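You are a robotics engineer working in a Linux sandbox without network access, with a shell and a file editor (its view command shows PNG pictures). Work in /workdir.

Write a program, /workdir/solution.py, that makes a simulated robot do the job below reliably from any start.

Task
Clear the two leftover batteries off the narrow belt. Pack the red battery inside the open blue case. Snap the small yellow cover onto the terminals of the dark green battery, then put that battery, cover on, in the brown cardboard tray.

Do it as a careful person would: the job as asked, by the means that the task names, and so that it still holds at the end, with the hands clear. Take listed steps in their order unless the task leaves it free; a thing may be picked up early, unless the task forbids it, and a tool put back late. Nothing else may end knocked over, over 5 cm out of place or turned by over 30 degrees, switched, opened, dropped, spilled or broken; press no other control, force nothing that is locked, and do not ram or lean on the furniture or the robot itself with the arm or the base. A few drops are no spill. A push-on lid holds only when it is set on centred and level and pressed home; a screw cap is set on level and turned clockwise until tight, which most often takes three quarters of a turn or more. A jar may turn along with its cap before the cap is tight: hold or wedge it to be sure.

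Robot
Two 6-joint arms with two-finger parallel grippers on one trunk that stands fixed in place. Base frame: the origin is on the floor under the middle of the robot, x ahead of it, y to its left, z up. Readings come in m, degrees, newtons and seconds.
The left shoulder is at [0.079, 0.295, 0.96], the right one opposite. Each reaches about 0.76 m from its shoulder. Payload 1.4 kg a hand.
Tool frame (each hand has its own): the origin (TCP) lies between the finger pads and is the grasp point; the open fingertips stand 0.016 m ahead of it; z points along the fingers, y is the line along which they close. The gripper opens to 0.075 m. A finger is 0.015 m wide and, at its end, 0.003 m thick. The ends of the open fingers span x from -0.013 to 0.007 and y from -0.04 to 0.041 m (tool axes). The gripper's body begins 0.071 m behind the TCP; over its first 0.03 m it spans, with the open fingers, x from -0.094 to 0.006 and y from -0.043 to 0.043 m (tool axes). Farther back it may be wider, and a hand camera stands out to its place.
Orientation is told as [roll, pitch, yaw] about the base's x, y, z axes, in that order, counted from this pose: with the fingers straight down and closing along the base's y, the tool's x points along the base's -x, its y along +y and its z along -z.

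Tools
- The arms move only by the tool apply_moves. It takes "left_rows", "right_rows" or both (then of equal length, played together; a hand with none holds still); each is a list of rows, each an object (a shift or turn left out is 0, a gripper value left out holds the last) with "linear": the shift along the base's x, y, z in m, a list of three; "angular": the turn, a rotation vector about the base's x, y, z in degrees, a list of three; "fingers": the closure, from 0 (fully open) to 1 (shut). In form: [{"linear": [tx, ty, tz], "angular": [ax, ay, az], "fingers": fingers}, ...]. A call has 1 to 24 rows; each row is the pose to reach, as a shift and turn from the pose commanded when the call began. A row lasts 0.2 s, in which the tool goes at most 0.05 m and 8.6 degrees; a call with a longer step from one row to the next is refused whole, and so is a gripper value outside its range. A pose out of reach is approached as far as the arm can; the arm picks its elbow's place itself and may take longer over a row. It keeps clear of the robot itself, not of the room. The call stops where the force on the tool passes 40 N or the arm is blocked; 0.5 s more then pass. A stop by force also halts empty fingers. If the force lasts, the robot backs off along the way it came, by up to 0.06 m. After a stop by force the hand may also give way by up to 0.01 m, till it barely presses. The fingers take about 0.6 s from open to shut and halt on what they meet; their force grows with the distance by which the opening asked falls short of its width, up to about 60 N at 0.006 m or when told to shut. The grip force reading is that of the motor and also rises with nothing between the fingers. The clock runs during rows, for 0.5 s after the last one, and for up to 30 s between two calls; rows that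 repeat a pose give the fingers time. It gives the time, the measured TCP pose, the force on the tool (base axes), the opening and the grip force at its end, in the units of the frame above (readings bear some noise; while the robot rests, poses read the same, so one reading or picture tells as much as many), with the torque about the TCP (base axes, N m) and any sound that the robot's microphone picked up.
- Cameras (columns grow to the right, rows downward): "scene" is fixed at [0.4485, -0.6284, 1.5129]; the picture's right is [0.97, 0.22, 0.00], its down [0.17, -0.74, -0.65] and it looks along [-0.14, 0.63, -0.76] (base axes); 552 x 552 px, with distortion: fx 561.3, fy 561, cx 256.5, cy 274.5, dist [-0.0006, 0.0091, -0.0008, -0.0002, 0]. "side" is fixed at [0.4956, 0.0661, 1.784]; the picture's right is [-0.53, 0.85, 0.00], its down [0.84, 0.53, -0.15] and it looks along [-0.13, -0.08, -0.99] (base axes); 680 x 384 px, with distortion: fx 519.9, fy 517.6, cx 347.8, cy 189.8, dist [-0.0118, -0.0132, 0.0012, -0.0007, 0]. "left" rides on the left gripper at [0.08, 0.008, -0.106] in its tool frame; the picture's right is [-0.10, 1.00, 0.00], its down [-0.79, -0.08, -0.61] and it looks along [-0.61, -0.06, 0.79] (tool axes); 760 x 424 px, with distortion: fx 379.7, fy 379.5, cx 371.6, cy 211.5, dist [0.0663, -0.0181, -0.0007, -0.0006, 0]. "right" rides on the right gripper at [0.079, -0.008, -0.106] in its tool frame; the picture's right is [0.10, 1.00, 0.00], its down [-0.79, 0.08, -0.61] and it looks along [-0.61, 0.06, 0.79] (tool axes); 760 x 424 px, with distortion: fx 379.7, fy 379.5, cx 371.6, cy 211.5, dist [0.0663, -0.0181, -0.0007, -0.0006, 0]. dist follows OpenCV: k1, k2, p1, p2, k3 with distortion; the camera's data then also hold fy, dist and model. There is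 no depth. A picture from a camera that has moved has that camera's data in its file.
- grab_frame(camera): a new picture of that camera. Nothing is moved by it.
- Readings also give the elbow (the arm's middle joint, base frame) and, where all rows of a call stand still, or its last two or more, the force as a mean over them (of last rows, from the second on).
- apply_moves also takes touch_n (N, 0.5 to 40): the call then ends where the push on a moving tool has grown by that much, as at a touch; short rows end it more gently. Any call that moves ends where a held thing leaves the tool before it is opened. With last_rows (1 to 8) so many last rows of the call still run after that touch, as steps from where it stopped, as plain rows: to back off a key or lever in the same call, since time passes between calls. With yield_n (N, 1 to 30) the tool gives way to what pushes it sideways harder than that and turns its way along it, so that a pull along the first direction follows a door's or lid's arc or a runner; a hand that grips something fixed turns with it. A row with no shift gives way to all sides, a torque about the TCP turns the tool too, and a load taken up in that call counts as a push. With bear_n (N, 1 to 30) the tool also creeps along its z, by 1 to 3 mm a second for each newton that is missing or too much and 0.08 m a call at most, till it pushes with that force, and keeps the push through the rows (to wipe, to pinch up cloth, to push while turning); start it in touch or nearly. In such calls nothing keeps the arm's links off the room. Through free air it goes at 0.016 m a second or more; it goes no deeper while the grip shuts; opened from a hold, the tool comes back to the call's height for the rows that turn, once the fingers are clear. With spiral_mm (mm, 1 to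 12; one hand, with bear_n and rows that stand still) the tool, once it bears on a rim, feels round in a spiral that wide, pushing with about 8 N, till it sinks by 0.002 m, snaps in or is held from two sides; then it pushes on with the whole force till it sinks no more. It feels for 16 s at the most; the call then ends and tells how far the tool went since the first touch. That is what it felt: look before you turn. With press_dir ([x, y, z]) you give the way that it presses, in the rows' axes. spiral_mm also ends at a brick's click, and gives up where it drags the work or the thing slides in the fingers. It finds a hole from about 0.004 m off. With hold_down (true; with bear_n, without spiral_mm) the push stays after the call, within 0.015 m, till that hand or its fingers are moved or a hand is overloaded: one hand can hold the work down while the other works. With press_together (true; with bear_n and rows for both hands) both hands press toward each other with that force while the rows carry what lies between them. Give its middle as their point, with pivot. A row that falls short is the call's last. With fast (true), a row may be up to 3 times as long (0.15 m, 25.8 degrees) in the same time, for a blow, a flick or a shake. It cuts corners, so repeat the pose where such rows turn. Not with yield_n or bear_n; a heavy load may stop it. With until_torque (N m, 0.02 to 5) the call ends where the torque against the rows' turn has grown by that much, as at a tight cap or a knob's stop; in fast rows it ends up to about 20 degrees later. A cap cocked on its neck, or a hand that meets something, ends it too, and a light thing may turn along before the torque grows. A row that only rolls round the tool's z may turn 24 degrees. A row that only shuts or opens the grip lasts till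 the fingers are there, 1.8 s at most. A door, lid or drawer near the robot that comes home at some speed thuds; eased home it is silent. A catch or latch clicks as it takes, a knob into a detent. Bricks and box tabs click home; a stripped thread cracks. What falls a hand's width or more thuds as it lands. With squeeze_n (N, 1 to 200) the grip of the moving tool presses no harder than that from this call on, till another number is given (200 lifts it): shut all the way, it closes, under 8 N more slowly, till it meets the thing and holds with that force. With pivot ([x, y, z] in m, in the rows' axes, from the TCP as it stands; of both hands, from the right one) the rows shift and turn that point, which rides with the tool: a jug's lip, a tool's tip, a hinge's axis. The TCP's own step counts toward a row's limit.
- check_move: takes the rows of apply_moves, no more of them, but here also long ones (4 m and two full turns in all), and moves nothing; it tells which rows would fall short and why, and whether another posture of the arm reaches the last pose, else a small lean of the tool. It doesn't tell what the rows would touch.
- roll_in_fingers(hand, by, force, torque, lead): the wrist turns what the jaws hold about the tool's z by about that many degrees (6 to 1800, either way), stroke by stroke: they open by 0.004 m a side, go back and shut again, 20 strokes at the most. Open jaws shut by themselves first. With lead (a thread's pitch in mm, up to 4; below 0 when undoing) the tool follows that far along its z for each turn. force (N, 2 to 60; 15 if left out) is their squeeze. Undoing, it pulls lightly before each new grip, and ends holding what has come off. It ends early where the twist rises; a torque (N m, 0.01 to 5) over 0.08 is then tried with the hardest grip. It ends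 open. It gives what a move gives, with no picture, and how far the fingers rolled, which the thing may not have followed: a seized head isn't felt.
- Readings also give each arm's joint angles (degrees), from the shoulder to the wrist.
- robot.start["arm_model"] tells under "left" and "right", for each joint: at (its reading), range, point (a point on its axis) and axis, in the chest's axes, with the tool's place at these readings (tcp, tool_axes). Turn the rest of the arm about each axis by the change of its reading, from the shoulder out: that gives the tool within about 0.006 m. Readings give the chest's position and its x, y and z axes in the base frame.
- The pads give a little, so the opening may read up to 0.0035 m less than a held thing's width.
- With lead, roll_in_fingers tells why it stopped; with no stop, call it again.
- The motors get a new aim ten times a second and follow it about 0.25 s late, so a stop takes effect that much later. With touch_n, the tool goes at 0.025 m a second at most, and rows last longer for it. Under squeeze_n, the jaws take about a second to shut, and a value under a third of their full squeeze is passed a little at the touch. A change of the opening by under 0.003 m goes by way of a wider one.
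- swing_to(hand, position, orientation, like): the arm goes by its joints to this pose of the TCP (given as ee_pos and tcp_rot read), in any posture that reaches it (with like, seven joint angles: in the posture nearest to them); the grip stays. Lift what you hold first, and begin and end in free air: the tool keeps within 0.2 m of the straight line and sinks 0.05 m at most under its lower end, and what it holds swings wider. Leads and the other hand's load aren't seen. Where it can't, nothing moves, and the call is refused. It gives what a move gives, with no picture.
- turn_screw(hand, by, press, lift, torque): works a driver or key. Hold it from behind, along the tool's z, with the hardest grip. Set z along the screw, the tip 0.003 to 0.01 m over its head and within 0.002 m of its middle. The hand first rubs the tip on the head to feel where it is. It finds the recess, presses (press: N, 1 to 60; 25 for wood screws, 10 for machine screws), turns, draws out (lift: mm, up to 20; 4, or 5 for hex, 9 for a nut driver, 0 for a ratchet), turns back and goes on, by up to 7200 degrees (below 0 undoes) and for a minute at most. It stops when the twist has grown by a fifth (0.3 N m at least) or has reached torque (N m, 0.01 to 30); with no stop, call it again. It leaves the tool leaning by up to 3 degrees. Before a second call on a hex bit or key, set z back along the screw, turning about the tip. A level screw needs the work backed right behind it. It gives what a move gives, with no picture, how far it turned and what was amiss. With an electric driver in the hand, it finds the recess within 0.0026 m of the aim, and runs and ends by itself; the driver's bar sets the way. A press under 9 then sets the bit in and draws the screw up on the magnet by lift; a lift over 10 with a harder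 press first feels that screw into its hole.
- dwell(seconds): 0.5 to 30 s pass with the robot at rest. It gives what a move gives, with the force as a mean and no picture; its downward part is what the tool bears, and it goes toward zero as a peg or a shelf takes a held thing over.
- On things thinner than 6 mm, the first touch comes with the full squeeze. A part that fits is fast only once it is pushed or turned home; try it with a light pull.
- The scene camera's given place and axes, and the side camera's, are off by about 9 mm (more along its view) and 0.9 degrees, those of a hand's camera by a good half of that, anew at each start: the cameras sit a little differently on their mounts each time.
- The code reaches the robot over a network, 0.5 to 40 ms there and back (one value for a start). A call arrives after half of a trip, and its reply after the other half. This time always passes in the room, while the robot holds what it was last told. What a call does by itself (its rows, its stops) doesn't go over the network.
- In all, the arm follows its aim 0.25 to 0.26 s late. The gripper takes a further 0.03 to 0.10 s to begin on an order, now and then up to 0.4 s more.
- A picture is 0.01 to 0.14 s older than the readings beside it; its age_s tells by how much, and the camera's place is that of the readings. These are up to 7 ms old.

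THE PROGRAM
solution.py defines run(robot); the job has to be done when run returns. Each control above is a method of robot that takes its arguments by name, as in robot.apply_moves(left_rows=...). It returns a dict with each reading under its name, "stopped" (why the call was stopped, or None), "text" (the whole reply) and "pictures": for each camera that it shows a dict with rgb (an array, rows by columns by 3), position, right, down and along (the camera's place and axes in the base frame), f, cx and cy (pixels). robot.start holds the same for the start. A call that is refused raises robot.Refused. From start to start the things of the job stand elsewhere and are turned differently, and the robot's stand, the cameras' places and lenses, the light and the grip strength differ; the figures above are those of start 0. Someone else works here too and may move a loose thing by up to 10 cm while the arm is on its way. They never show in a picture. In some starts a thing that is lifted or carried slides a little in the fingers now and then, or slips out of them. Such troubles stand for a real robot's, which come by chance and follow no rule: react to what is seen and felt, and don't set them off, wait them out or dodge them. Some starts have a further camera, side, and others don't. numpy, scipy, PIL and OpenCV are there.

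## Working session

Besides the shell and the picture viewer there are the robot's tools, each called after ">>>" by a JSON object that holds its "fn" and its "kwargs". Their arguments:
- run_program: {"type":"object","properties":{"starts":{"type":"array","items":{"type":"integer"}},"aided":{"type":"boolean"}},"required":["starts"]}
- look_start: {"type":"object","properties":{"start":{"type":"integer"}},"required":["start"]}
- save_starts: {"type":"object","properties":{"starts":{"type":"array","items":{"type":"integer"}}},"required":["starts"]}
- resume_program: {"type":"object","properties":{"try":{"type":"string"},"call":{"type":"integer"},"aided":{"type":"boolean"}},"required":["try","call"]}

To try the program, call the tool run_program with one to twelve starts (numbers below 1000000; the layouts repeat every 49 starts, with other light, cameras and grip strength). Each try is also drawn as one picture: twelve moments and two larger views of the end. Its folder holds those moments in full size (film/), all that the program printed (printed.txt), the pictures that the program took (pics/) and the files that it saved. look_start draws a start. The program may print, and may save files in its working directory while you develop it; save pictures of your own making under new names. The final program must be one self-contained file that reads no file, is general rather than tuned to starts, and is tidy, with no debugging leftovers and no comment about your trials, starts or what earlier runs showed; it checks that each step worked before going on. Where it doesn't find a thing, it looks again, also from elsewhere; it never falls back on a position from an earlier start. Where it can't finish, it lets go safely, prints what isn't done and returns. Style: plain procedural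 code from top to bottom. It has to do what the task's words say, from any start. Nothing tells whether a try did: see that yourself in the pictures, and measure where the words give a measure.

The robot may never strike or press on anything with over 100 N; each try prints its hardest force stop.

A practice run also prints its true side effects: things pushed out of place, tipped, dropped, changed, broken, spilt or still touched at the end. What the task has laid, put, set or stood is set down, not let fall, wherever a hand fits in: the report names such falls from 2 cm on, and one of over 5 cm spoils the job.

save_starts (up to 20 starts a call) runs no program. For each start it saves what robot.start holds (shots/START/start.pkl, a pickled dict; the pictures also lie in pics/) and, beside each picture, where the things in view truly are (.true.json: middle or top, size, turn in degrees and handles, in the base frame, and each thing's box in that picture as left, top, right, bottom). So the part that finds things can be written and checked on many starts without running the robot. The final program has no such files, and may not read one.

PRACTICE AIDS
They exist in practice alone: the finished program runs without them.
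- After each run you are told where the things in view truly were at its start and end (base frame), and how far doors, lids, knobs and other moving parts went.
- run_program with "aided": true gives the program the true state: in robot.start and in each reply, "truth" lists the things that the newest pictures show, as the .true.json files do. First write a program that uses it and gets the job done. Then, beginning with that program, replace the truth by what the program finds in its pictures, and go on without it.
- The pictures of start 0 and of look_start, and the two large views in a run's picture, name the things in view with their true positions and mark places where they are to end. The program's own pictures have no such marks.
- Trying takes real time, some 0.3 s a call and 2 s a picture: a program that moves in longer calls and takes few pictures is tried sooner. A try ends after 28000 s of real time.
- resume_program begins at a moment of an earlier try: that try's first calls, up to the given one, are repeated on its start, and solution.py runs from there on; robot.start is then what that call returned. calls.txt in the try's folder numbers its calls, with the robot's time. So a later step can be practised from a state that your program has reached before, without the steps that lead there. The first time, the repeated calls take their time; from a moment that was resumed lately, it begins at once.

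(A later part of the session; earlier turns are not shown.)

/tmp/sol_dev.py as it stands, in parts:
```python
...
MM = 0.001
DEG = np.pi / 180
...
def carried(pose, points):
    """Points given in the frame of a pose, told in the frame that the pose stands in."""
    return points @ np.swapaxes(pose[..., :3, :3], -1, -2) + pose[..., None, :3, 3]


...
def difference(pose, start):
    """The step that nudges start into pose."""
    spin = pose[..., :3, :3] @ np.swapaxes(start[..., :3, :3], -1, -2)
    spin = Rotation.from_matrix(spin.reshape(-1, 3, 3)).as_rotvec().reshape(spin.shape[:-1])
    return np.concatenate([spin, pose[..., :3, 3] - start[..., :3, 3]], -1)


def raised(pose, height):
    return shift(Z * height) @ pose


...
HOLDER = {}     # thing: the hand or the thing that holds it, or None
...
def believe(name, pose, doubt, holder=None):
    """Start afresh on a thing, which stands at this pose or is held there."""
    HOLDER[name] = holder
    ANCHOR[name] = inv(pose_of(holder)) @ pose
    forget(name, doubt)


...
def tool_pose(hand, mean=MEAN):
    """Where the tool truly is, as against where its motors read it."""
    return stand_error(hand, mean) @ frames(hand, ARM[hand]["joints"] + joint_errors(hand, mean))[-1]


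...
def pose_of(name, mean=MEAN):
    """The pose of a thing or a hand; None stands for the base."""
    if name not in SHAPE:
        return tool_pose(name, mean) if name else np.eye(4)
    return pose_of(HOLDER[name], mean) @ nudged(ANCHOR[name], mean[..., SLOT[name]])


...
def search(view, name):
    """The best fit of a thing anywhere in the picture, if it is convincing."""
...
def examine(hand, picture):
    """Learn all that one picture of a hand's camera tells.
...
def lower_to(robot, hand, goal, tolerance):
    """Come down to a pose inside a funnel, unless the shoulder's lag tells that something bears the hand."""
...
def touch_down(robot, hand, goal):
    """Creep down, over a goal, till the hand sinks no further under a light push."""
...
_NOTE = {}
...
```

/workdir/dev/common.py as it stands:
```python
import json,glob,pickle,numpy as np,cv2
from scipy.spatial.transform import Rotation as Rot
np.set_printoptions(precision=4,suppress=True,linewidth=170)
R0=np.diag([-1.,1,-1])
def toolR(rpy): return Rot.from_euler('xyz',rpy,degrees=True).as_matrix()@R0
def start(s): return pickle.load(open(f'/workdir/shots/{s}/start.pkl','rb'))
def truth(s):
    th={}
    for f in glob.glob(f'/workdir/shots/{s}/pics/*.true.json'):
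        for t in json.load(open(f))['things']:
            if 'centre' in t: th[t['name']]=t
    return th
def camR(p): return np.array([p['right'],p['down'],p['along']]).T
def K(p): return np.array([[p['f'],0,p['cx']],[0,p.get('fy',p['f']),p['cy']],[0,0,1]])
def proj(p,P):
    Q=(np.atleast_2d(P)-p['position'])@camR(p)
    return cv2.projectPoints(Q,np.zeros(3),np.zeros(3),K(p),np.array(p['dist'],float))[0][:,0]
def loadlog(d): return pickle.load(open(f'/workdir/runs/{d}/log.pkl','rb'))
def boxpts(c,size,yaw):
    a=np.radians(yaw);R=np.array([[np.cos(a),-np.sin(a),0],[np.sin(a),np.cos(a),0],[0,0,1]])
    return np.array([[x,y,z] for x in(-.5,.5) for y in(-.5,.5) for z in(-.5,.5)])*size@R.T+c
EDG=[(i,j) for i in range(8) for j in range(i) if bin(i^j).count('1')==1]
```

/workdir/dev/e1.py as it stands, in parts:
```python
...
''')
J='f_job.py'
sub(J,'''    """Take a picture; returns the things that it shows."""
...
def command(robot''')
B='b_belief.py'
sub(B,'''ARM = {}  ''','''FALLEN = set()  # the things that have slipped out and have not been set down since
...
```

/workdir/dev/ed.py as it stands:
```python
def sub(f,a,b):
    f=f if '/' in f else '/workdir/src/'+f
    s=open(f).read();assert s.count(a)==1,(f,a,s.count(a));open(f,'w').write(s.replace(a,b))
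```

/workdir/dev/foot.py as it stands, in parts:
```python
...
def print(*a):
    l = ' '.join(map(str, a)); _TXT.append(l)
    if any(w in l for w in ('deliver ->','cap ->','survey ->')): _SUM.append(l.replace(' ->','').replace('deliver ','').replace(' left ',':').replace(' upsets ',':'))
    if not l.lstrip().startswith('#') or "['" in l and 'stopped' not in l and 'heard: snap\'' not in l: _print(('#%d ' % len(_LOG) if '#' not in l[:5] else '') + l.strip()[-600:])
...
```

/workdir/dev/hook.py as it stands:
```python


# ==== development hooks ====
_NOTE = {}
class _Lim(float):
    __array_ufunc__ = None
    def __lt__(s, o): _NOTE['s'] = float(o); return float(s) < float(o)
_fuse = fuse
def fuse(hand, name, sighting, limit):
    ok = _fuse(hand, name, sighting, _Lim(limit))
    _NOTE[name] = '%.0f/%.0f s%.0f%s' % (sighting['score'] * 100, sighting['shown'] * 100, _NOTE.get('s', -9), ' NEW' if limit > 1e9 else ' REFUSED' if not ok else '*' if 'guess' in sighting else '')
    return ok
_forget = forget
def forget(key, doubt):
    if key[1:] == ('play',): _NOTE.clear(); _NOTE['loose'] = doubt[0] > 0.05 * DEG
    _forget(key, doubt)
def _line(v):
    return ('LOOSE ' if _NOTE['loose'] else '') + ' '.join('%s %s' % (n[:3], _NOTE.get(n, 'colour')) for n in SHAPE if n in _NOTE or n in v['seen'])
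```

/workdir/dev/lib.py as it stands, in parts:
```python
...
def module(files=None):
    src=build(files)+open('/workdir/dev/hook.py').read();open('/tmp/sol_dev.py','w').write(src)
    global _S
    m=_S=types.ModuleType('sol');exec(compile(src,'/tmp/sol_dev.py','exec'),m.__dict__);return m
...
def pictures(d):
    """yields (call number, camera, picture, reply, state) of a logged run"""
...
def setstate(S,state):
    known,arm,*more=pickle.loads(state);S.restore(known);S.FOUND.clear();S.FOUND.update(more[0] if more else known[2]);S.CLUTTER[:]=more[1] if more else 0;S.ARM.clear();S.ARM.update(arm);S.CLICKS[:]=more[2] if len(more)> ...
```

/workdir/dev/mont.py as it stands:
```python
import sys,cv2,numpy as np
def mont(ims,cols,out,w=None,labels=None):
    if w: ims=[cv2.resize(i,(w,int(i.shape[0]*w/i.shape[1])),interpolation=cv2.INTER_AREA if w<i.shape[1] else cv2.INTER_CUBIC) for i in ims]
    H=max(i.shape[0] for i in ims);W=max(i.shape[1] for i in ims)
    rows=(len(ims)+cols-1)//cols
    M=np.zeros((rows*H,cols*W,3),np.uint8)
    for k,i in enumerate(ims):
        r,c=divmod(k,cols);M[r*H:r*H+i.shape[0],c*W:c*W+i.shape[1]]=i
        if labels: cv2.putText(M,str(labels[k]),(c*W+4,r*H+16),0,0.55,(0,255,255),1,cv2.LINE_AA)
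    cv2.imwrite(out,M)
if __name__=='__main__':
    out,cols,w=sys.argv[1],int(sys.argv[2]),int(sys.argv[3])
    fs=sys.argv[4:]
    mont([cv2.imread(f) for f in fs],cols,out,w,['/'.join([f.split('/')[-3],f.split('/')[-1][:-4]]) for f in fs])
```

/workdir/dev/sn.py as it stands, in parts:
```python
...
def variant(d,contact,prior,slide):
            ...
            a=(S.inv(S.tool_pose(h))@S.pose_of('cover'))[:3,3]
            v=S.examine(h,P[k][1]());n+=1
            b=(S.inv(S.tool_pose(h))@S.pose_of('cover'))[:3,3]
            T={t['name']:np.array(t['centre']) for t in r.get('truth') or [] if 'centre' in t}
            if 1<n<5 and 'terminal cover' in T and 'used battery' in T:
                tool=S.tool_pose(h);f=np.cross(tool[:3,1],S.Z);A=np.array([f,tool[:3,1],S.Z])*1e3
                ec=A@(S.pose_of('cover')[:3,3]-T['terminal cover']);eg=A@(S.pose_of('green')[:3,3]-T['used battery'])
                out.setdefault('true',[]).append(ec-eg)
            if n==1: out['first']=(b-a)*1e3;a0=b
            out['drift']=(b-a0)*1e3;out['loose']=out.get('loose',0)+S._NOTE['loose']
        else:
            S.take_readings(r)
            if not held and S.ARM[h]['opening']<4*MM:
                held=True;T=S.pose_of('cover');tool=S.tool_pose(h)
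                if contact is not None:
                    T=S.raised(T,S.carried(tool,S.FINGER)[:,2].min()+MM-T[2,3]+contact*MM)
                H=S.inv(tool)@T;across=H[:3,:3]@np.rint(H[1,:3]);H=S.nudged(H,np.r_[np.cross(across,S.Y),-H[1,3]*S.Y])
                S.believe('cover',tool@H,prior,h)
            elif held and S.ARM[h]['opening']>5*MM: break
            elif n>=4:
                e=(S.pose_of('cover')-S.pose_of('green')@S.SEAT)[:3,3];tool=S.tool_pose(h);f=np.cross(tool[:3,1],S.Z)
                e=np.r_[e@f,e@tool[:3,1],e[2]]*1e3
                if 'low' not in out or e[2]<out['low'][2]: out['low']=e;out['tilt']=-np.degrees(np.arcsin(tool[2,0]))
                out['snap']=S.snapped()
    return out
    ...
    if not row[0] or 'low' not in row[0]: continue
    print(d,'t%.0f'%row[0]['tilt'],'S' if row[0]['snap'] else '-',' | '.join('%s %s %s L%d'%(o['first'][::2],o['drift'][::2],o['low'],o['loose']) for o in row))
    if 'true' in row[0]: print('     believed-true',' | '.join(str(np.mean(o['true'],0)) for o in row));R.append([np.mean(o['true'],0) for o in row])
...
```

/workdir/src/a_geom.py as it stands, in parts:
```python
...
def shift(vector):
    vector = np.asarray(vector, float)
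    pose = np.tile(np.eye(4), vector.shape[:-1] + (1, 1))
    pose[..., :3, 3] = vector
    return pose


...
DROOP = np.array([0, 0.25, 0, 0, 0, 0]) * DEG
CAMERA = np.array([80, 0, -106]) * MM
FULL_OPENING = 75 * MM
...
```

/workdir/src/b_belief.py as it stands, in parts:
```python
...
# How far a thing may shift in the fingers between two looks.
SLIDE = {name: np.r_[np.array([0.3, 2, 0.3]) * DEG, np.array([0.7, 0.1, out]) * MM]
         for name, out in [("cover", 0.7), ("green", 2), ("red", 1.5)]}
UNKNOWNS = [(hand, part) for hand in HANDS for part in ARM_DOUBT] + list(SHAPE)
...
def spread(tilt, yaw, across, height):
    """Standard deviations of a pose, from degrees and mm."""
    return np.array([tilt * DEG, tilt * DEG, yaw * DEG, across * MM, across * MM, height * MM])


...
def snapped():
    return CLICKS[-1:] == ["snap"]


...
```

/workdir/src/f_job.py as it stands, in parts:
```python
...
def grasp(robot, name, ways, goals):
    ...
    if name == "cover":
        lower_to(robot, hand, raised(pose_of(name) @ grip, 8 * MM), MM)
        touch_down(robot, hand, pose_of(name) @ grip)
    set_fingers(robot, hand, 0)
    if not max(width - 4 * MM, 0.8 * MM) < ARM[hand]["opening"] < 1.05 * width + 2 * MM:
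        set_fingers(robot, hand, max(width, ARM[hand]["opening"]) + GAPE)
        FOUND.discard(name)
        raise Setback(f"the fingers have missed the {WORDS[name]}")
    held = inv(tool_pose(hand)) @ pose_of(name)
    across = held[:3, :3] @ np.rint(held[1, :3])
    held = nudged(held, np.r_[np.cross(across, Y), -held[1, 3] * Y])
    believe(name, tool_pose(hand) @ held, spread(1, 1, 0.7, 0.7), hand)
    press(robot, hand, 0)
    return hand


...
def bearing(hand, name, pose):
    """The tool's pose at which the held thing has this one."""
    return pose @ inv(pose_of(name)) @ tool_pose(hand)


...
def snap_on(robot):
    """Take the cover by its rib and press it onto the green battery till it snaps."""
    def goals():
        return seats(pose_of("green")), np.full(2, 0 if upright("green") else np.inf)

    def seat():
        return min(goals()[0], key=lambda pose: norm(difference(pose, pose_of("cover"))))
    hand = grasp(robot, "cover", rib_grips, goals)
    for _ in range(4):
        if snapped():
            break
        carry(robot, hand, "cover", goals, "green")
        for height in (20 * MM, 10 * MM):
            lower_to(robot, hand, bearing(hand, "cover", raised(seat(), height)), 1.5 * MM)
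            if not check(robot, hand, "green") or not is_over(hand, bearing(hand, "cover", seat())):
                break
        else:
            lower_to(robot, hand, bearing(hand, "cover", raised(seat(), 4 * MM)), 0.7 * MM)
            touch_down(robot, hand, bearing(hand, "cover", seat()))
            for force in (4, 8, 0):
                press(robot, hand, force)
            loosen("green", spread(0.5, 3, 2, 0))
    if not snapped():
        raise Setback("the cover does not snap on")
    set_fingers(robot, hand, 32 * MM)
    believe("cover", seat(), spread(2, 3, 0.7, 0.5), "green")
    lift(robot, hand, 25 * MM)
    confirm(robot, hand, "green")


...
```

```bash
cd /workdir/dev; export OMP_NUM_THREADS=1; cat > t8.py <<'E'
from lib import *
import os
S=module();np.set_printoptions(precision=1,suppress=True)
for d in sorted(glob.glob('/workdir/runs/'+sys.argv[1])):
    d=os.path.basename(d);n=0
    for k,c,p,rep,state in pictures(d):
        setstate(S,state)
        if S.HOLDER.get('cover')==c and n<8:
            n+=1
            v=S.examine(c,p());tool=S.tool_pose(c);C=S.pose_of('cover');H=S.inv(tool)@C
            T={t['name']:t for t in rep['truth'] if 'centre' in t}
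            if 'terminal cover' not in T: continue
            t=T['terminal cover'];f=np.cross(tool[:3,1],S.Z);A=np.array([f,tool[:3,1],S.Z])*1e3
            print(d,k,'tooltilt %.1f'%-np.degrees(np.arcsin(tool[2,0])),'believed',H[:3,3][::2]*1e3,'tilt %.1f'%np.degrees(C[:3,2]@f),'true in hand',S.carried(S.inv(tool),np.array([t['centre']]))[0]*1e3,'tilt',t['tilt'],'err',A@(C[:3,3]-t['centre']),'green err',A@(S.pose_of('green')[:3,3]-T['used battery']['centre']) if 'used battery' in T else '','age',round(rep['pictures'][c].get('age_s',0),2))
E
python3 t8.py '01[56]_*'
```

```text
015_start9 74 tooltilt 35.4 believed [ 4.8 17.4] tilt -2.3 true in hand [ 5.1  4.9 17.7] tilt 2 err [ 0.1 -4.7  0.4] green err [ 0.  -5.   0.2] age 0.02
015_start9 76 tooltilt 32.9 believed [ 5.  16.6] tilt -1.2 true in hand [ 2.9  4.7 19.4] tilt 1 err [-3.2 -4.3  1.3] green err [-1.1 -4.9  0.2] age 0.03
015_start9 80 tooltilt 30.8 believed [ 4.1 17.3] tilt -2.0 true in hand [ 3.5  4.9 18.8] tilt 3 err [-1.3 -4.7  1. ] green err [-1.2 -4.9  0.2] age 0.04
015_start9 84 tooltilt 29.1 believed [ 3.6 17.9] tilt -2.1 true in hand [ 2.6  5.  19.4] tilt 5 err [-1.6 -4.9  0.8] green err [-1.3 -4.9  0.2] age 0.03
016_start10 124 tooltilt 15.2 believed [ 2.5 16.8] tilt -0.8 true in hand [ 5.7 -1.1 16.5] tilt 1 err [3.1 1.  0.6] green err [4.3 1.3 0. ] age 0.02
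016_start10 126 tooltilt 14.4 believed [ 2.1 17.4] tilt -0.5 true in hand [ 2.8 -3.9 17.7] tilt 1 err [0.6 3.9 0.4] green err [ 1.   4.1 -0.4] age 0.04
016_start10 131 tooltilt 13.6 believed [ 1.9 18. ] tilt -0.0 true in hand [ 2.9 -4.  16.6] tilt 1 err [ 1.3  4.  -1.1] green err [ 1.   4.  -0.4] age 0.04
016_start10 135 tooltilt 13.5 believed [ 1.7 18.2] tilt -0.4 true in hand [ 3.  -3.4 17.5] tilt 1 err [ 1.4  3.4 -0.3] green err [ 1.   4.  -0.4] age 0.03
016_start11 106 tooltilt 14.9 believed [ 4.6 16.4] tilt -0.9 true in hand [ 6.5  2.3 16.1] tilt 0 err [ 1.9 -2.3  0.2] green err [ 2.  -4.3 -3.4] age 0.09
016_start11 108 tooltilt 13.3 believed [ 4.6 16.5] tilt 0.8 true in hand [ 6.9 -2.3 16.1] tilt 2 err [2.3 2.3 0.1] green err [ 4.2  2.2 -3.4] age 0.09
016_start11 112 tooltilt 13.7 believed [ 4.4 16.9] tilt 0.1 true in hand [ 6.3 -2.4 15.9] tilt 1 err [ 2.1  2.4 -0.6] green err [ 4.2  2.1 -3.4] age 0.1
016_start11 115 tooltilt 13.0 believed [ 4.4 17. ] tilt 1.1 true in hand [ 6.3 -2.6 15.8] tilt 2 err [ 2.1  2.6 -0.7] green err [ 4.3  2.1 -3.4] age 0.08
016_start11 139 tooltilt 12.5 believed [ 5. 16.] tilt 3.9 true in hand [ 6.9 -2.4 15.8] tilt 3 err [1.8 2.5 0.2] green err [ 4.2  2.2 -3.4] age 0.09
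016_start11 141 tooltilt 15.0 believed [ 4.5 16.8] tilt -0.4 true in hand [ 6.4 -2.2 15.5] tilt 0 err [ 2.2  2.2 -0.8] green err [ 4.2  2.1 -3.4] age 0.08
016_start11 145 tooltilt 14.4 believed [ 4.2 17.2] tilt -0.3 true in hand [ 6.6 -2.4 15.3] tilt 1 err [ 2.8  2.5 -1.3] green err [ 4.2  2.1 -3.4] age 0.1
016_start11 148 tooltilt 14.0 believed [ 4.3 17.2] tilt 0.5 true in hand [ 6.1 -1.8 16.2] tilt 1 err [ 2.   1.8 -0.6] green err [ 4.3  2.1 -3.4] age 0.1
016_start12 70 tooltilt 20.0 believed [ 3.3 18.2] tilt -1.3 true in hand [ 4.3 -2.4 17.6] tilt 0 err [ 1.2  2.4 -0.2] green err [-0.6  2.2  0. ] age 0.04
016_start12 72 tooltilt 18.6 believed [ 2.9 18.9] tilt -0.6 true in hand [ 1.4  1.2 18.9] tilt 2 err [-1.4 -1.2 -0.5] green err [-1.7 -1.5  0.1] age 0.02
016_start12 75 tooltilt 17.8 believed [ 2.5 19.6] tilt -0.3 true in hand [ 1.4  1.3 18.8] tilt 3 err [-0.8 -1.2 -1.1] green err [-1.7 -1.4  0.1] age 0.03
016_start12 79 tooltilt 18.4 believed [ 3.1 19. ] tilt 1.4 true in hand [ 2.3  1.5 17.8] tilt 2 err [-0.4 -1.4 -1.4] green err [-1.7 -1.4  0.1] age 0.05
016_start13 105 tooltilt 14.7 believed [ 2.5 16.5] tilt -1.5 true in hand [ 4.  -6.3 15.5] tilt 0 err [ 1.7  6.3 -0.6] green err [1.1 6.7 1. ] age 0.04
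016_start13 107 tooltilt 11.0 believed [ 1.9 17.2] tilt 1.2 true in hand [-4.3 -2.1 18.7] tilt 4 err [-6.5  2.1  0.3] green err [-5.5  2.3  0.9] age 0.03
016_start13 111 tooltilt 13.5 believed [ 2.1 17.2] tilt -1.4 true in hand [-4.7 -2.7 18.9] tilt 1 err [-7.   2.7  0.2] green err [-5.1  2.3  0.9] age 0.04
016_start13 113 tooltilt 12.6 believed [ 2.1 17.1] tilt -0.4 true in hand [-3.  -3.2 16.9] tilt 2 err [-4.9  3.2 -1.4] green err [-5.2  2.3  1. ] age 0.04
016_start13 117 tooltilt 13.0 believed [ 2.1 17.1] tilt -0.7 true in hand [-3.  -3.1 18. ] tilt 2 err [-5.1  3.1 -0.3] green err [-5.2  2.3  1. ] age 0.02
016_start13 153 tooltilt 15.9 believed [ 1.5 16.4] tilt -3.0 true in hand [-3.4 -2.2 18.6] tilt 1 err [-5.3  2.1  0.8] green err [-4.7  2.5  0.8] age 0.02
016_start13 155 tooltilt 13.0 believed [ 1.2 16.8] tilt -0.5 true in hand [-3.9 -2.5 18.5] tilt 2 err [-5.4  2.5  0.5] green err [-4.6  2.4  0.8] age 0.02
016_start13 158 tooltilt 12.6 believed [ 1.  17.2] tilt -0.5 true in hand [-4.5 -2.3 18.1] tilt 3 err [-5.5  2.4 -0.4] green err [-4.6  2.4  0.8] age 0.02
016_start15 104 tooltilt 36.0 believed [ 5.2 16.8] tilt -1.1 true in hand [ -2.1 -10.4  22.2] tilt 0 err [-9.1 10.5  0.2] green err [-8.2 10.8 -1.1] age 0.04
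016_start15 106 tooltilt 34.1 believed [ 4.2 18.8] tilt 0.6 true in hand [-2.8 -8.  24.1] tilt 3 err [-8.7  8.   0.3] green err [-8.9  8.7 -0.9] age 0.05
016_start15 110 tooltilt 34.2 believed [ 3.4 20.2] tilt 0.6 true in hand [-3.5 -7.4 23.9] tilt 2 err [-7.8  7.3 -1. ] green err [-9.   8.6 -0.9] age 0.05
016_start15 113 tooltilt 34.0 believed [ 2.9 20.7] tilt -0.1 true in hand [-4.  -7.7 24.1] tilt 3 err [-7.6  7.6 -1.4] green err [-9.1  8.6 -0.9] age 0.04
016_start17 76 tooltilt 30.6 believed [ 4.9 16.7] tilt -1.8 true in hand [ 3.1  0.1 18. ] tilt 0 err [-2.2 -0.   0.1] green err [-2.  -0.1 -0.1] age 0.03
016_start17 78 tooltilt 28.5 believed [ 4.4 17.7] tilt 0.3 true in hand [ 5.4 -0.5 17.8] tilt 2 err [0.8 0.5 0.5] green err [ 1.8  0.4 -0.2] age 0.04
016_start17 83 tooltilt 29.0 believed [ 4.  18.6] tilt -0.2 true in hand [ 5.5 -0.5 17.9] tilt 2 err [1.6 0.4 0.2] green err [ 1.7  0.3 -0.2] age 0.04
016_start17 86 tooltilt 28.8 believed [ 3.7 19.3] tilt -0.1 true in hand [ 5.4  0.1 17.6] tilt 2 err [ 2.3 -0.2 -0.8] green err [ 1.8  0.2 -0.2] age 0.04
016_start36 155 tooltilt -0.4 believed [ 0.4 16.3] tilt -0.4 true in hand [-3.   7.1 17.7] tilt 1 err [-3.4 -7.1  1.3] green err [-6.5 -7.  -2.8] age 0.09
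016_start36 157 tooltilt -0.7 believed [ 0.3 16.6] tilt -0.5 true in hand [-8.3  4.2 15.8] tilt 1 err [-8.6 -4.3 -0.7] green err [-7.7 -5.  -2.6] age 0.07
016_start36 162 tooltilt -0.9 believed [ 0.2 16.8] tilt -0.5 true in hand [-7.8  4.7 15.9] tilt 0 err [-8.  -4.7 -0.8] green err [-7.2 -5.3 -2.5] age 0.1
016_start36 165 tooltilt -0.8 believed [ 0.5 16.6] tilt -0.1 true in hand [-8.2  5.1 16. ] tilt 1 err [-8.7 -5.2 -0.5] green err [-7.  -5.4 -2.6] age 0.1
```

```bash
cd /workdir/dev; export OMP_NUM_THREADS=1; python3 - <<'E'
s=open('sn.py').read()
s=s.replace("T=S.raised(T,S.carried(tool,S.FINGER)[:,2].min()+MM-T[2,3]+contact*MM)","T=S.raised(T,contact[0]*(S.carried(tool,S.FINGER)[:,2].min()+MM-T[2,3])+contact[1]*MM)")
s=s.replace("out['first']=(b-a)*1e3;a0=b","out['first']=(b-a)*1e3;a0=b")
s=s.replace("                S.believe('cover',tool@H,prior,h)","                S.believe('cover',tool@H,prior,h);H0=H")
s=s.replace("out['drift']=(b-a0)*1e3;","out['drift']=(b-a0)*1e3;out['rot']=S.difference(S.inv(S.tool_pose(h))@S.pose_of('cover'),H0)[1]/DEG;out['s']=max(out.get('s',0),int(re.search(r's(-?\\d+)',S._NOTE.get('cover','s99'))[1]));")
s=s.replace("'%s %s %s L%d'%(o['first'][::2],o['drift'][::2],o['low'],o['loose'])","'%s r%.0f %s s%d L%d'%(o['first'][::2],o['rot'],o['low'][::2],o['s'],o['loose'])").replace("import os","import os,re")
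open('sn.py','w').write(s)
E
V="[((1,-1.3),(.5,1,.7,.2),(.2,.2,.2,.1,.1,.15)),((0,-1.3),(.5,1,.4,.4),(.2,.2,.2,.1,.1,.15)),((0,-1),(.5,1,.7,.7),(.2,.2,.2,.1,.1,.2))]"
python3 sn.py "$V" '01[56]_*' > /tmp/a.txt & python3 sn.py "$V" ; wait; cat /tmp/a.txt
```

```text
017_start11 t12 S [-0.1  0. ] r-0 [-1.3 -0.5] s0 L0 | [-0.4 -0.1] r-0 [-0.9 -1. ] s1 L0 | [-0.3  0.2] r-0 [-0.7 -1.2] s0 L0
017_start14 t3 S [-0.5  0. ] r-0 [-0.8 -0.7] s1 L0 | [-0.7 -0.3] r-0 [-0.5 -1.1] s4 L0 | [-0.7  0. ] r-0 [-0.3 -1.5] s1 L0
017_start16 t18 S [-1. -0.] r-0 [-2.1 -2.6] s2 L0 | [-0.9 -0.4] r0 [-2.1 -2.6] s6 L0 | [-0.9 -0. ] r-0 [-1.8 -2.8] s2 L0
017_start18 t12 S [-0.7 -0. ] r-0 [-0.9 -0.6] s1 L0 | [-0.7 -0.3] r0 [-0.8 -0.7] s3 L0 | [-0.7  0.1] r-0 [-0.6 -0.9] s1 L0
017_start19 t16 S [-0.6  0. ] r-0 [-1.4 -2.5] s1 L0 | [-0.7 -0.1] r-0 [-1.3 -2.7] s3 L0 | [-0.7  0.3] r-0 [-1.  -2.9] s2 L0
017_start20 t22 S [-1.2  0.1] r-0 [-0.7 -0.7] s3 L0 | [-1.2 -0.4] r0 [-0.5 -0.9] s11 L0 | [-1.3  0.1] r-0 [ 0.3 -1.6] s5 L0
017_start21 t10 - [0.4 0.1] r-0 [-2.  0.] s1 L0 | [-0.1  0.1] r-0 [-1.4 -1. ] s1 L0 | [-0.1  0.5] r-0 [-1.  -1.5] s1 L0
017_start7 t-10 S [0.7 0. ] r-0 [ 0.1 -1.4] s1 L0 | [0.2 0.1] r-0 [ 0.6 -2.8] s0 L0 | [0.3 0.1] r-0 [ 0.5 -2.5] s0 L0
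018_start22 t15 S [-1.2  0. ] r-0 [-0.7 -1.4] s3 L0 | [-0.4  0.1] r-0 [-1.1 -1. ] s2 L0 | [-0.5  0.8] r-0 [-0.4 -1.7] s3 L0
018_start23 t7 S [-0.8  0. ] r-0 [-0.5 -1.6] s1 L0 | [-1.2 -0.5] r0 [-0.1 -2.2] s11 L0 | [-1.2 -0.2] r-0 [ 0.  -2.4] s3 L0
018_start24 t19 S [-1.9  0. ] r-0 [ 0.8 -3.2] s8 L0 | [-0.2  0.2] r-0 [-0.4 -2.1] s1 L0 | [-0.4  1. ] r-0 [ 1.  -3.4] s4 L0
018_start25 t38 - [-0.3  0. ] r-0 [ 0.3 -0.7] s1 L0 | [-0.5 -0.1] r-0 [ 0.4 -0.8] s2 L0 | [-0.4  0.2] r-0 [ 0.5 -0.8] s1 L0
018_start27 t14 S [-0.2  0.1] r-0 [ 0.4 -2.3] s1 L0 | [-0.5  0. ] r-0 [ 0.7 -2.7] s2 L0 | [-0.5  0.5] r-0 [ 1.  -3.1] s2 L0
018_start28 t13 - [-0.8  0.1] r-0 [ 20.1 -22.7] s1 L0 | [-1.  -0.3] r0 [ 20.4 -23.1] s7 L0 | [-1.1  0.2] r-0 [ 20.8 -23.5] s3 L0
018_start29 t31 S [-0.3  0.1] r-0 [-0.6 -2.8] s1 L0 | [-0.7 -0.1] r0 [-0.2 -3.1] s3 L0 | [-0.8  0.4] r-0 [ 0.4 -3.4] s2 L0
018_start30 t-11 S [-0.7 -0. ] r-0 [ 0.3 -2. ] s1 L0 | [-0.6 -0.3] r-0 [ 0.3 -2.1] s3 L0 | [-0.6 -0.2] r-0 [ 0.3 -1.9] s1 L0
019_start31 t27 S [-0.2  0.1] r-0 [-1.6 -0.7] s3 L0 | [-0.8 -0.1] r0 [-1.1 -1.2] s6 L0 | [-0.9  0.5] r-0 [-0.2 -1.9] s4 L0
019_start32 t14 - [-0.7  0.1] r-0 [-1.8 -0.8] s2 L0 | [-0.6  0.1] r-0 [-1.8 -0.9] s2 L0 | [-0.6  0.7] r-0 [-1.4 -1.4] s2 L0
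019_start33 t-1 S [-0.4  0. ] r-0 [ 0.1 -2.8] s1 L0 | [-0.6 -0.3] r-0 [ 0.4 -3.2] s2 L0 | [-0.5 -0.1] r-0 [ 0.4 -3.3] s1 L0
019_start34 t16 S [0.8 0.2] r-0 [-2.9 -1.8] s2 L0 | [-0.1  0.4] r-0 [-1.9 -2.8] s1 L0 | [-0.3  1.1] r-0 [-1.4 -3.4] s3 L0
019_start35 t12 S [-0.3  0.1] r-0 [ 0.5 -2.1] s2 L0 | [-0.5  0. ] r-0 [ 0.8 -2.5] s3 L0 | [-0.6  0.6] r-0 [ 1.4 -3.2] s3 L0
019_start37 t43 S [ 0.1 -0. ] r-0 [-2.  -2.8] s3 L0 | [-0.2 -0.2] r-0 [-1.9 -2.9] s4 L0 | [ 0.1 -0.4] r-0 [-1.8 -2.8] s3 L0
019_start38 t20 S [-0.6  0.1] r-0 [-2.1 -0.7] s2 L0 | [-0.6 -0.1] r-0 [-2.  -0.8] s4 L0 | [-0.6  0.4] r-0 [-1.4 -1.3] s2 L0
019_start39 t31 S [-0.4  0.1] r-0 [-2.6 -1.8] s1 L0 | [0.  0.3] r-0 [-2.5 -1.8] s1 L0 | [0.  0.9] r-0 [-1.7 -2.3] s2 L0
[[-0.89  0.01 -1.75]
 [-0.73  0.02 -2.  ]
 [-0.31  0.   -2.39]] [[1.05 0.51 0.86]
 [0.98 0.53 0.84]
 [0.97 0.55 0.79]]
015_start9 t28 S [-0.3  0. ] r-0 [-0.4 -1.1] s1 L0 | [-0.6 -0.2] r-0 [-0.2 -1.3] s3 L0 | [-0.4 -0. ] r-0 [ 0.1 -1.5] s1 L0
     believed-true [-1.   0.   0.1] | [-0.8  0.  -0. ] | [-0.6 -0.  -0.2]
016_start10 t13 S [-1.  0.] r-0 [-0.9 -1.2] s2 L0 | [-0.8 -0.2] r-0 [-0.9 -1.2] s5 L0 | [-1.   0.4] r-0 [-0.4 -1.8] s3 L0
     believed-true [-0.2 -0.4  0.2] | [-0.3 -0.4  0.3] | [ 0.3 -0.3 -0.3]
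016_start11 t12 - [-0.3  0. ] r-0 [0.6 2.2] s0 L0 | [-0.   0.1] r-0 [0.5 2.4] s0 L0 | [0.  0.5] r-0 [0.6 2.3] s1 L0
     believed-true [-1.9  0.3  2.7] | [-2.1  0.3  2.9] | [-2.   0.3  2.8]
016_start12 t19 S [-0.1  0.1] r-0 [-0.8 -2.3] s1 L0 | [-0.5  0.1] r-0 [-0.4 -2.7] s2 L0 | [-0.5  0.6] r-0 [ 0.  -3.1] s2 L0
     believed-true [-0.3  0.1 -0.1] | [ 0.1  0.2 -0.5] | [ 0.5  0.2 -0.9]
016_start13 t13 - [-1.5 -0. ] r-0 [  1.  -33.4] s5 L0 | [-0.8 -0.1] r-0 [  0.6 -32.8] s4 L0 | [-0.9  0.5] r-0 [  1.  -33.3] s3 L0
     believed-true [-0.9  0.4 -1.5] | [-1.3  0.3 -0.9] | [-1.   0.4 -1.3]
016_start15 t34 S [-1.  0.] r0 [-5.3 -1.3] s4 L0 | [-0.9 -0.2] r0 [-5.4 -1.3] s7 L0 | [-0.9  0.2] r0 [-4. -2.] s4 L0
     believed-true [-2.  -0.9  1.6] | [-2.2 -0.8  1.6] | [-1.1 -0.9  1.1]
016_start17 t28 S [-0.8  0. ] r-0 [0.1 0.5] s2 L0 | [0.  0.3] r-0 [-0.2  0.6] s2 L0 | [0.  0.8] r-0 [0.5 0.1] s3 L0
     believed-true [-1.4 -0.   0.8] | [-1.7  0.   1. ] | [-1.1 -0.   0.6]
016_start36 t-1 S [-0.1  0. ] r-0 [ 1.9 -1.6] s1 L0 | [-0.2 -0. ] r-0 [ 2.1 -1.9] s1 L0 | [-0.2  0.3] r-0 [ 2.1 -2. ] s1 L0
     believed-true [-1.   0.5  1.6] | [-0.9  0.5  1.3] | [-0.8  0.5  1.2]
[[-1.08  0.01  0.68]
 [-1.15  0.01  0.72]
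 [-0.73  0.    0.39]] [[0.62 0.41 1.2 ]
 [0.78 0.4  1.17]
 [0.75 0.43 1.25]]
```

```bash
cd /workdir/dev; export OMP_NUM_THREADS=1; cat ed.py; rm -rf ../src_backup4; cp -r ../src ../src_backup4; python3 - <<'E'
from ed import sub
sub('b_belief.py','''SLIDE = {name: np.r_[np.array([0.3, 2, 0.3]) * DEG, np.array([0.7, 0.1, out]) * MM]
         for name, out in [("cover", 0.7), ("green", 2), ("red", 1.5)]}''','''SLIDE = {name: np.r_[np.array([0.2, twist, 0.2]) * DEG, np.array([out / 2, 0.1, out]) * MM]
         for name, twist, out in [("cover", 0.3, 0.2), ("green", 1.5, 1.8), ("red", 1.5, 1.5)]}''')
sub('a_geom.py','''CAMERA = np.array''','''GIVE = 1.2 * MM     # how far the arm bends under a light push without its readings showing it
CAMERA = np.array''')
sub('f_job.py','''    held = inv(tool_pose(hand)) @ pose_of(name)
''','''    held = inv(raised(tool_pose(hand), GIVE * (name == "cover"))) @ pose_of(name)
''')
sub('f_job.py','spread(1, 1, 0.7, 0.7), hand)','spread(0.6, 1, 0.7, 0.7), hand)')
sub('f_job.py','''    for _ in range(4):
        if snapped():
            break
''','''    offsets = [0, 1.8 * MM, -1.8 * MM]      # along the cover, where the camera judges least well
    for _ in range(6):
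        if snapped() or not offsets:
            break
''')
sub('f_job.py','''            lower_to(robot, hand, bearing(hand, "cover", raised(seat(), 4 * MM)), 0.7 * MM)
            touch_down(robot, hand, bearing(hand, "cover", seat()))
''','''            home = bearing(hand, "cover", seat() @ shift(offsets.pop(0) * X))
            lower_to(robot, hand, raised(home, 4 * MM), 0.7 * MM)
            touch_down(robot, hand, home)
''')
E
python3 mk.py hook.py foot.py
```

```text
def sub(f,a,b):
    f=f if '/' in f else '/workdir/src/'+f
    s=open(f).read();assert s.count(a)==1,(f,a,s.count(a));open(f,'w').write(s.replace(a,b))
1436 lines
unused ['_N']
```

>>> {"fn": "run_program", "kwargs": {"starts": [32,0,1,2,3,4,5,6], "aided": true}}

```text
start 32: the program ran to its end; ended at 165 s after 128 calls; force stops 0; side effects: none; picture: runs/020_start32/film.png
truly, at the start (base frame, m): block battery middle [0.459, 0.051, 0.744], turned -149.0 degrees; blue battery case top [0.496, 0.358, 0.738], turned -165.0 degrees; used battery middle [0.422, 0.146, 0.759], turned 100.0 degrees; shipping tray top [0.447, -0.222, 0.74], turned 99.0 degrees; terminal cover middle [0.42, -0.05, 0.741], turned -90.0 degrees; battery case middle [0.496, 0.358, 0.748], turned -165.0 degrees; shipping tray middle [0.447, -0.222, 0.771], turned 99.0 degrees; tape measure middle [0.566, 0.15, 0.768], turned -90.0 degrees
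truly, at the end (base frame, m): block battery middle [0.496, 0.356, 0.748], turned 108.0 degrees; blue battery case top [0.496, 0.358, 0.738], turned -165.0 degrees; used battery middle [0.446, -0.221, 0.764], turned -1.0 degrees; shipping tray top [0.447, -0.222, 0.74], turned 99.0 degrees; terminal cover middle [0.446, -0.221, 0.791], turned 180.0 degrees; shipping tray middle [0.447, -0.222, 0.771], turned 99.0 degrees; battery case middle [0.496, 0.358, 0.748], turned -165.0 degrees; tape measure middle [0.566, 0.15, 0.768], turned -90.0 degrees
truly, parts that move: infeed start button slides from 0 (shut) to 3 (open) mm: -0 at the start, -0 to -0 on the way, -0 at the end; infeed emergency stop slides from 0 (shut) to 6 (open) mm: 0 at the start, 0 to 0 on the way, 0 at the end; infeed mode selector turns from -35 (shut) to 35 (open) degrees: -35 at the start, -35 to -35 on the way, -35 at the end; infeed main switch turns from 0 (shut) to 90 (open) degrees: 90 at the start, 90 to 90 on the way, 90 at the end
#10 survey:0 #49 red:2 #95 cap:1 #127 green:0 | calls 128 pics 26 cpu 20

start 0: the program ran to its end; ended at 173 s after 140 calls; force stops 0; side effects: none; picture: runs/020_start0/film.png
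truly, at the start (base frame, m): block battery middle [0.483, 0.078, 0.744], turned 78.0 degrees; blue battery case top [0.448, 0.31, 0.738], turned 75.0 degrees; used battery middle [0.432, 0.109, 0.759], turned 100.0 degrees; shipping tray top [0.47, -0.254, 0.739], turned -89.0 degrees; terminal cover middle [0.42, -0.05, 0.741], turned -90.0 degrees; battery case middle [0.448, 0.31, 0.748], turned 75.0 degrees; shipping tray middle [0.47, -0.254, 0.77], turned -89.0 degrees; tape measure middle [0.65, -0.04, 0.768], turned -90.0 degrees
truly, at the end (base frame, m): block battery middle [0.442, 0.294, 0.748], turned 78.0 degrees; blue battery case top [0.448, 0.31, 0.738], turned 75.0 degrees; used battery middle [0.469, -0.255, 0.763], turned -2.0 degrees; shipping tray top [0.47, -0.254, 0.739], turned -89.0 degrees; terminal cover middle [0.469, -0.255, 0.791], turned 178.0 degrees; battery case middle [0.448, 0.31, 0.748], turned 75.0 degrees; shipping tray middle [0.47, -0.254, 0.77], turned -89.0 degrees
truly, parts that move: infeed start button slides from 0 (shut) to 3 (open) mm: -0 at the start, -0 to -0 on the way, -0 at the end; infeed mode selector turns from -35 (shut) to 35 (open) degrees: -35 at the start, -35 to -35 on the way, -35 at the end; infeed emergency stop slides from 0 (shut) to 6 (open) mm: 0 at the start, 0 to 0 on the way, 0 at the end; infeed main switch turns from 0 (shut) to 90 (open) degrees: 90 at the start, 90 to 90 on the way, 90 at the end
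#10 survey:0 #44 red:2 #104 cap:1 #139 green:0 | calls 140 pics 27 cpu 22

start 1: the program ran to its end; ended at 187 s after 143 calls; force stops 0; side effects: none; picture: runs/020_start1/film.png
truly, at the start (base frame, m): block battery middle [0.459, 0.109, 0.744], turned -84.0 degrees; blue battery case top [0.479, 0.252, 0.738], turned -80.0 degrees; used battery middle [0.463, 0.026, 0.759], turned -53.0 degrees; shipping tray top [0.512, -0.223, 0.74], turned 0.0 degrees; terminal cover middle [0.47, -0.1, 0.741], turned -90.0 degrees; battery case middle [0.479, 0.252, 0.748], turned -80.0 degrees; shipping tray middle [0.512, -0.223, 0.771], turned 0.0 degrees
truly, at the end (base frame, m): block battery middle [0.475, 0.251, 0.752], turned 20.0 degrees; blue battery case top [0.479, 0.252, 0.738], turned -80.0 degrees; used battery middle [0.51, -0.224, 0.764], turned -171.0 degrees; shipping tray top [0.512, -0.223, 0.74], turned 0.0 degrees; battery case middle [0.479, 0.252, 0.748], turned -80.0 degrees; terminal cover middle [0.51, -0.224, 0.791], turned -170.0 degrees; shipping tray middle [0.512, -0.223, 0.771], turned 0.0 degrees
truly, parts that move: infeed mode selector turns from -35 (shut) to 35 (open) degrees: -35 at the start, -35 to -35 on the way, -35 at the end; infeed start button slides from 0 (shut) to 3 (open) mm: -0 at the start, -0 to -0 on the way, -0 at the end; infeed emergency stop slides from 0 (shut) to 6 (open) mm: 0 at the start, 0 to 0 on the way, 0 at the end; infeed main switch turns from 0 (shut) to 90 (open) degrees: 90 at the start, 90 to 90 on the way, 90 at the end
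#26 Setback: stopped in row 12 (left hand): the held thing left the tool; the commanded pose is now the measured one
#10 survey:0 #65 red:2 #111 cap:1 #142 green:0 | calls 143 pics 31 cpu 23

start 2: the program ran to its end; ended at 186 s after 136 calls; force stops 0; side effects: none; picture: runs/020_start2/film.png
truly, at the start (base frame, m): block battery middle [0.463, 0.248, 0.744], turned 139.0 degrees; blue battery case top [0.486, 0.353, 0.739], turned -169.0 degrees; used battery middle [0.556, 0.117, 0.759], turned -164.0 degrees; shipping tray top [0.505, -0.204, 0.74], turned 111.0 degrees; battery case middle [0.486, 0.353, 0.748], turned -169.0 degrees; terminal cover middle [0.47, -0.05, 0.741], turned -90.0 degrees; shipping tray middle [0.505, -0.204, 0.771], turned 111.0 degrees
truly, at the end (base frame, m): block battery middle [0.487, 0.353, 0.748], turned 103.0 degrees; blue battery case top [0.486, 0.353, 0.738], turned -169.0 degrees; used battery middle [0.505, -0.204, 0.764], turned 117.0 degrees; shipping tray top [0.505, -0.204, 0.74], turned 111.0 degrees; battery case middle [0.486, 0.353, 0.748], turned -169.0 degrees; terminal cover middle [0.506, -0.204, 0.791], turned -63.0 degrees; shipping tray middle [0.505, -0.204, 0.771], turned 111.0 degrees
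truly, parts that move: infeed mode selector turns from -35 (shut) to 35 (open) degrees: -35 at the start, -35 to -35 on the way, -35 at the end; infeed start button slides from 0 (shut) to 3 (open) mm: -0 at the start, -0 to -0 on the way, -0 at the end; infeed emergency stop slides from 0 (shut) to 6 (open) mm: 0 at the start, 0 to 0 on the way, 0 at the end; infeed main switch turns from 0 (shut) to 90 (open) degrees: 90 at the start, 90 to 90 on the way, 90 at the end
#95 Setback: the green battery is not where it was
#10 survey:0 #40 red:2 #92 cap:1 #135 green:0 | calls 136 pics 29 cpu 23

start 3: the program ran to its end; ended at 214 s after 163 calls; force stops 0; side effects: none; picture: runs/020_start3/film.png
truly, at the start (base frame, m): block battery middle [0.54, 0.063, 0.744], turned -82.0 degrees; blue battery case top [0.589, 0.183, 0.738], turned 66.0 degrees; used battery middle [0.61, 0.006, 0.759], turned -132.0 degrees; shipping tray top [0.546, -0.372, 0.74], turned 5.0 degrees; terminal cover middle [0.52, -0.1, 0.741], turned -90.0 degrees; battery case middle [0.589, 0.183, 0.748], turned 66.0 degrees; shipping tray middle [0.546, -0.372, 0.771], turned 5.0 degrees
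truly, at the end (base frame, m): block battery middle [0.59, 0.186, 0.748], turned -27.0 degrees; blue battery case top [0.591, 0.186, 0.738], turned 66.0 degrees; used battery middle [0.516, -0.373, 0.764], turned -170.0 degrees; shipping tray top [0.546, -0.372, 0.74], turned 5.0 degrees; terminal cover middle [0.516, -0.373, 0.791], turned -169.0 degrees; shipping tray middle [0.546, -0.372, 0.771], turned 5.0 degrees; battery case middle [0.591, 0.186, 0.748], turned 66.0 degrees
truly, parts that move: infeed mode selector turns from -35 (shut) to 35 (open) degrees: -35 at the start, -35 to -35 on the way, -35 at the end; infeed start button slides from 0 (shut) to 3 (open) mm: -0 at the start, -0 to -0 on the way, -0 at the end; infeed emergency stop slides from 0 (shut) to 6 (open) mm: 0 at the start, 0 to 0 on the way, 0 at the end; infeed main switch turns from 0 (shut) to 90 (open) degrees: 90 at the start, 90 to 90 on the way, 90 at the end
#12 Setback: the red battery is not where it was
#10 survey:0 #48 red:2 #82 cap:2 #136 cap:1 #162 green:0 | calls 163 pics 34 cpu 30

start 4: the program ran to its end; ended at 179 s after 140 calls; force stops 0; side effects: none; picture: runs/020_start4/film.png
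truly, at the start (base frame, m): block battery middle [0.458, 0.106, 0.744], turned 128.0 degrees; blue battery case top [0.485, 0.248, 0.738], turned -115.0 degrees; used battery middle [0.451, 0.038, 0.759], turned -58.0 degrees; shipping tray top [0.449, -0.36, 0.739], turned -89.0 degrees; terminal cover middle [0.42, -0.1, 0.741], turned -90.0 degrees; battery case middle [0.485, 0.248, 0.748], turned -115.0 degrees; shipping tray middle [0.449, -0.36, 0.77], turned -89.0 degrees; tape measure middle [0.65, 0.155, 0.768], turned -90.0 degrees
truly, at the end (base frame, m): block battery middle [0.484, 0.248, 0.748], turned 153.0 degrees; blue battery case top [0.485, 0.248, 0.738], turned -115.0 degrees; used battery middle [0.449, -0.362, 0.764], turned -86.0 degrees; shipping tray top [0.449, -0.36, 0.739], turned -89.0 degrees; terminal cover middle [0.449, -0.362, 0.791], turned -84.0 degrees; shipping tray middle [0.449, -0.36, 0.77], turned -89.0 degrees; battery case middle [0.485, 0.248, 0.748], turned -115.0 degrees; tape measure middle [0.65, 0.155, 0.768], turned -90.0 degrees
truly, parts that move: infeed mode selector turns from -35 (shut) to 35 (open) degrees: -35 at the start, -35 to -35 on the way, -35 at the end; infeed start button slides from 0 (shut) to 3 (open) mm: -0 at the start, -0 to -0 on the way, -0 at the end; infeed emergency stop slides from 0 (shut) to 6 (open) mm: 0 at the start, 0 to 0 on the way, 0 at the end
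#12 Setback: the red battery is not where it was
#10 survey:0 #48 red:2 #104 cap:1 #139 green:0 | calls 140 pics 27 cpu 24

start 5: the program ran to its end; ended at 195 s after 152 calls; force stops 0; side effects: none; picture: runs/020_start5/film.png
truly, at the start (base frame, m): block battery middle [0.523, 0.174, 0.744], turned -133.0 degrees; blue battery case top [0.51, 0.321, 0.738], turned 57.0 degrees; used battery middle [0.578, 0.089, 0.759], turned -91.0 degrees; shipping tray top [0.497, -0.229, 0.74], turned -105.0 degrees; terminal cover middle [0.47, -0.05, 0.741], turned -90.0 degrees; shipping tray middle [0.497, -0.229, 0.771], turned -105.0 degrees; battery case middle [0.51, 0.321, 0.748], turned 57.0 degrees
truly, at the end (base frame, m): block battery middle [0.509, 0.321, 0.748], turned 146.0 degrees; blue battery case top [0.51, 0.321, 0.738], turned 57.0 degrees; used battery middle [0.5, -0.23, 0.764], turned 167.0 degrees; shipping tray top [0.497, -0.229, 0.74], turned -104.0 degrees; terminal cover middle [0.5, -0.23, 0.791], turned -12.0 degrees; battery case middle [0.51, 0.321, 0.748], turned 57.0 degrees; shipping tray middle [0.497, -0.229, 0.771], turned -104.0 degrees
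truly, parts that move: infeed mode selector turns from -35 (shut) to 35 (open) degrees: -35 at the start, -35 to -35 on the way, -35 at the end; infeed start button slides from 0 (shut) to 3 (open) mm: -0 at the start, -0 to -0 on the way, -0 at the end; infeed emergency stop slides from 0 (shut) to 6 (open) mm: 0 at the start, 0 to 0 on the way, 0 at the end
#10 survey:0 #41 red:2 #73 cap:2 #118 cap:1 #151 green:0 | calls 152 pics 33 cpu 25

start 6: the program ran to its end; ended at 180 s after 135 calls; force stops 0; side effects: none; picture: runs/020_start6/film.png
truly, at the start (base frame, m): block battery middle [0.544, 0.048, 0.744], turned -88.0 degrees; blue battery case top [0.552, 0.323, 0.738], turned 116.0 degrees; used battery middle [0.524, 0.107, 0.759], turned 172.0 degrees; shipping tray top [0.501, -0.309, 0.74], turned 114.0 degrees; terminal cover middle [0.47, -0.1, 0.741], turned -90.0 degrees; shipping tray middle [0.501, -0.309, 0.771], turned 114.0 degrees; battery case middle [0.552, 0.323, 0.748], turned 116.0 degrees; tape measure middle [0.624, 0.1, 0.768], turned -90.0 degrees
truly, at the end (base frame, m): block battery middle [0.55, 0.322, 0.748], turned -67.0 degrees; blue battery case top [0.552, 0.323, 0.738], turned 116.0 degrees; used battery middle [0.502, -0.311, 0.764], turned 110.0 degrees; shipping tray top [0.501, -0.309, 0.74], turned 114.0 degrees; terminal cover middle [0.502, -0.311, 0.791], turned -69.0 degrees; shipping tray middle [0.501, -0.309, 0.771], turned 114.0 degrees; battery case middle [0.552, 0.323, 0.748], turned 116.0 degrees
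truly, parts that move: infeed start button slides from 0 (shut) to 3 (open) mm: -0 at the start, -0 to -0 on the way, -0 at the end; infeed mode selector turns from -35 (shut) to 35 (open) degrees: -35 at the start, -35 to -35 on the way, -35 at the end; infeed emergency stop slides from 0 (shut) to 6 (open) mm: 0 at the start, 0 to 0 on the way, 0 at the end
#10 survey:0 #51 red:2 #97 cap:1 #134 green:0 | calls 135 pics 27 cpu 23
```

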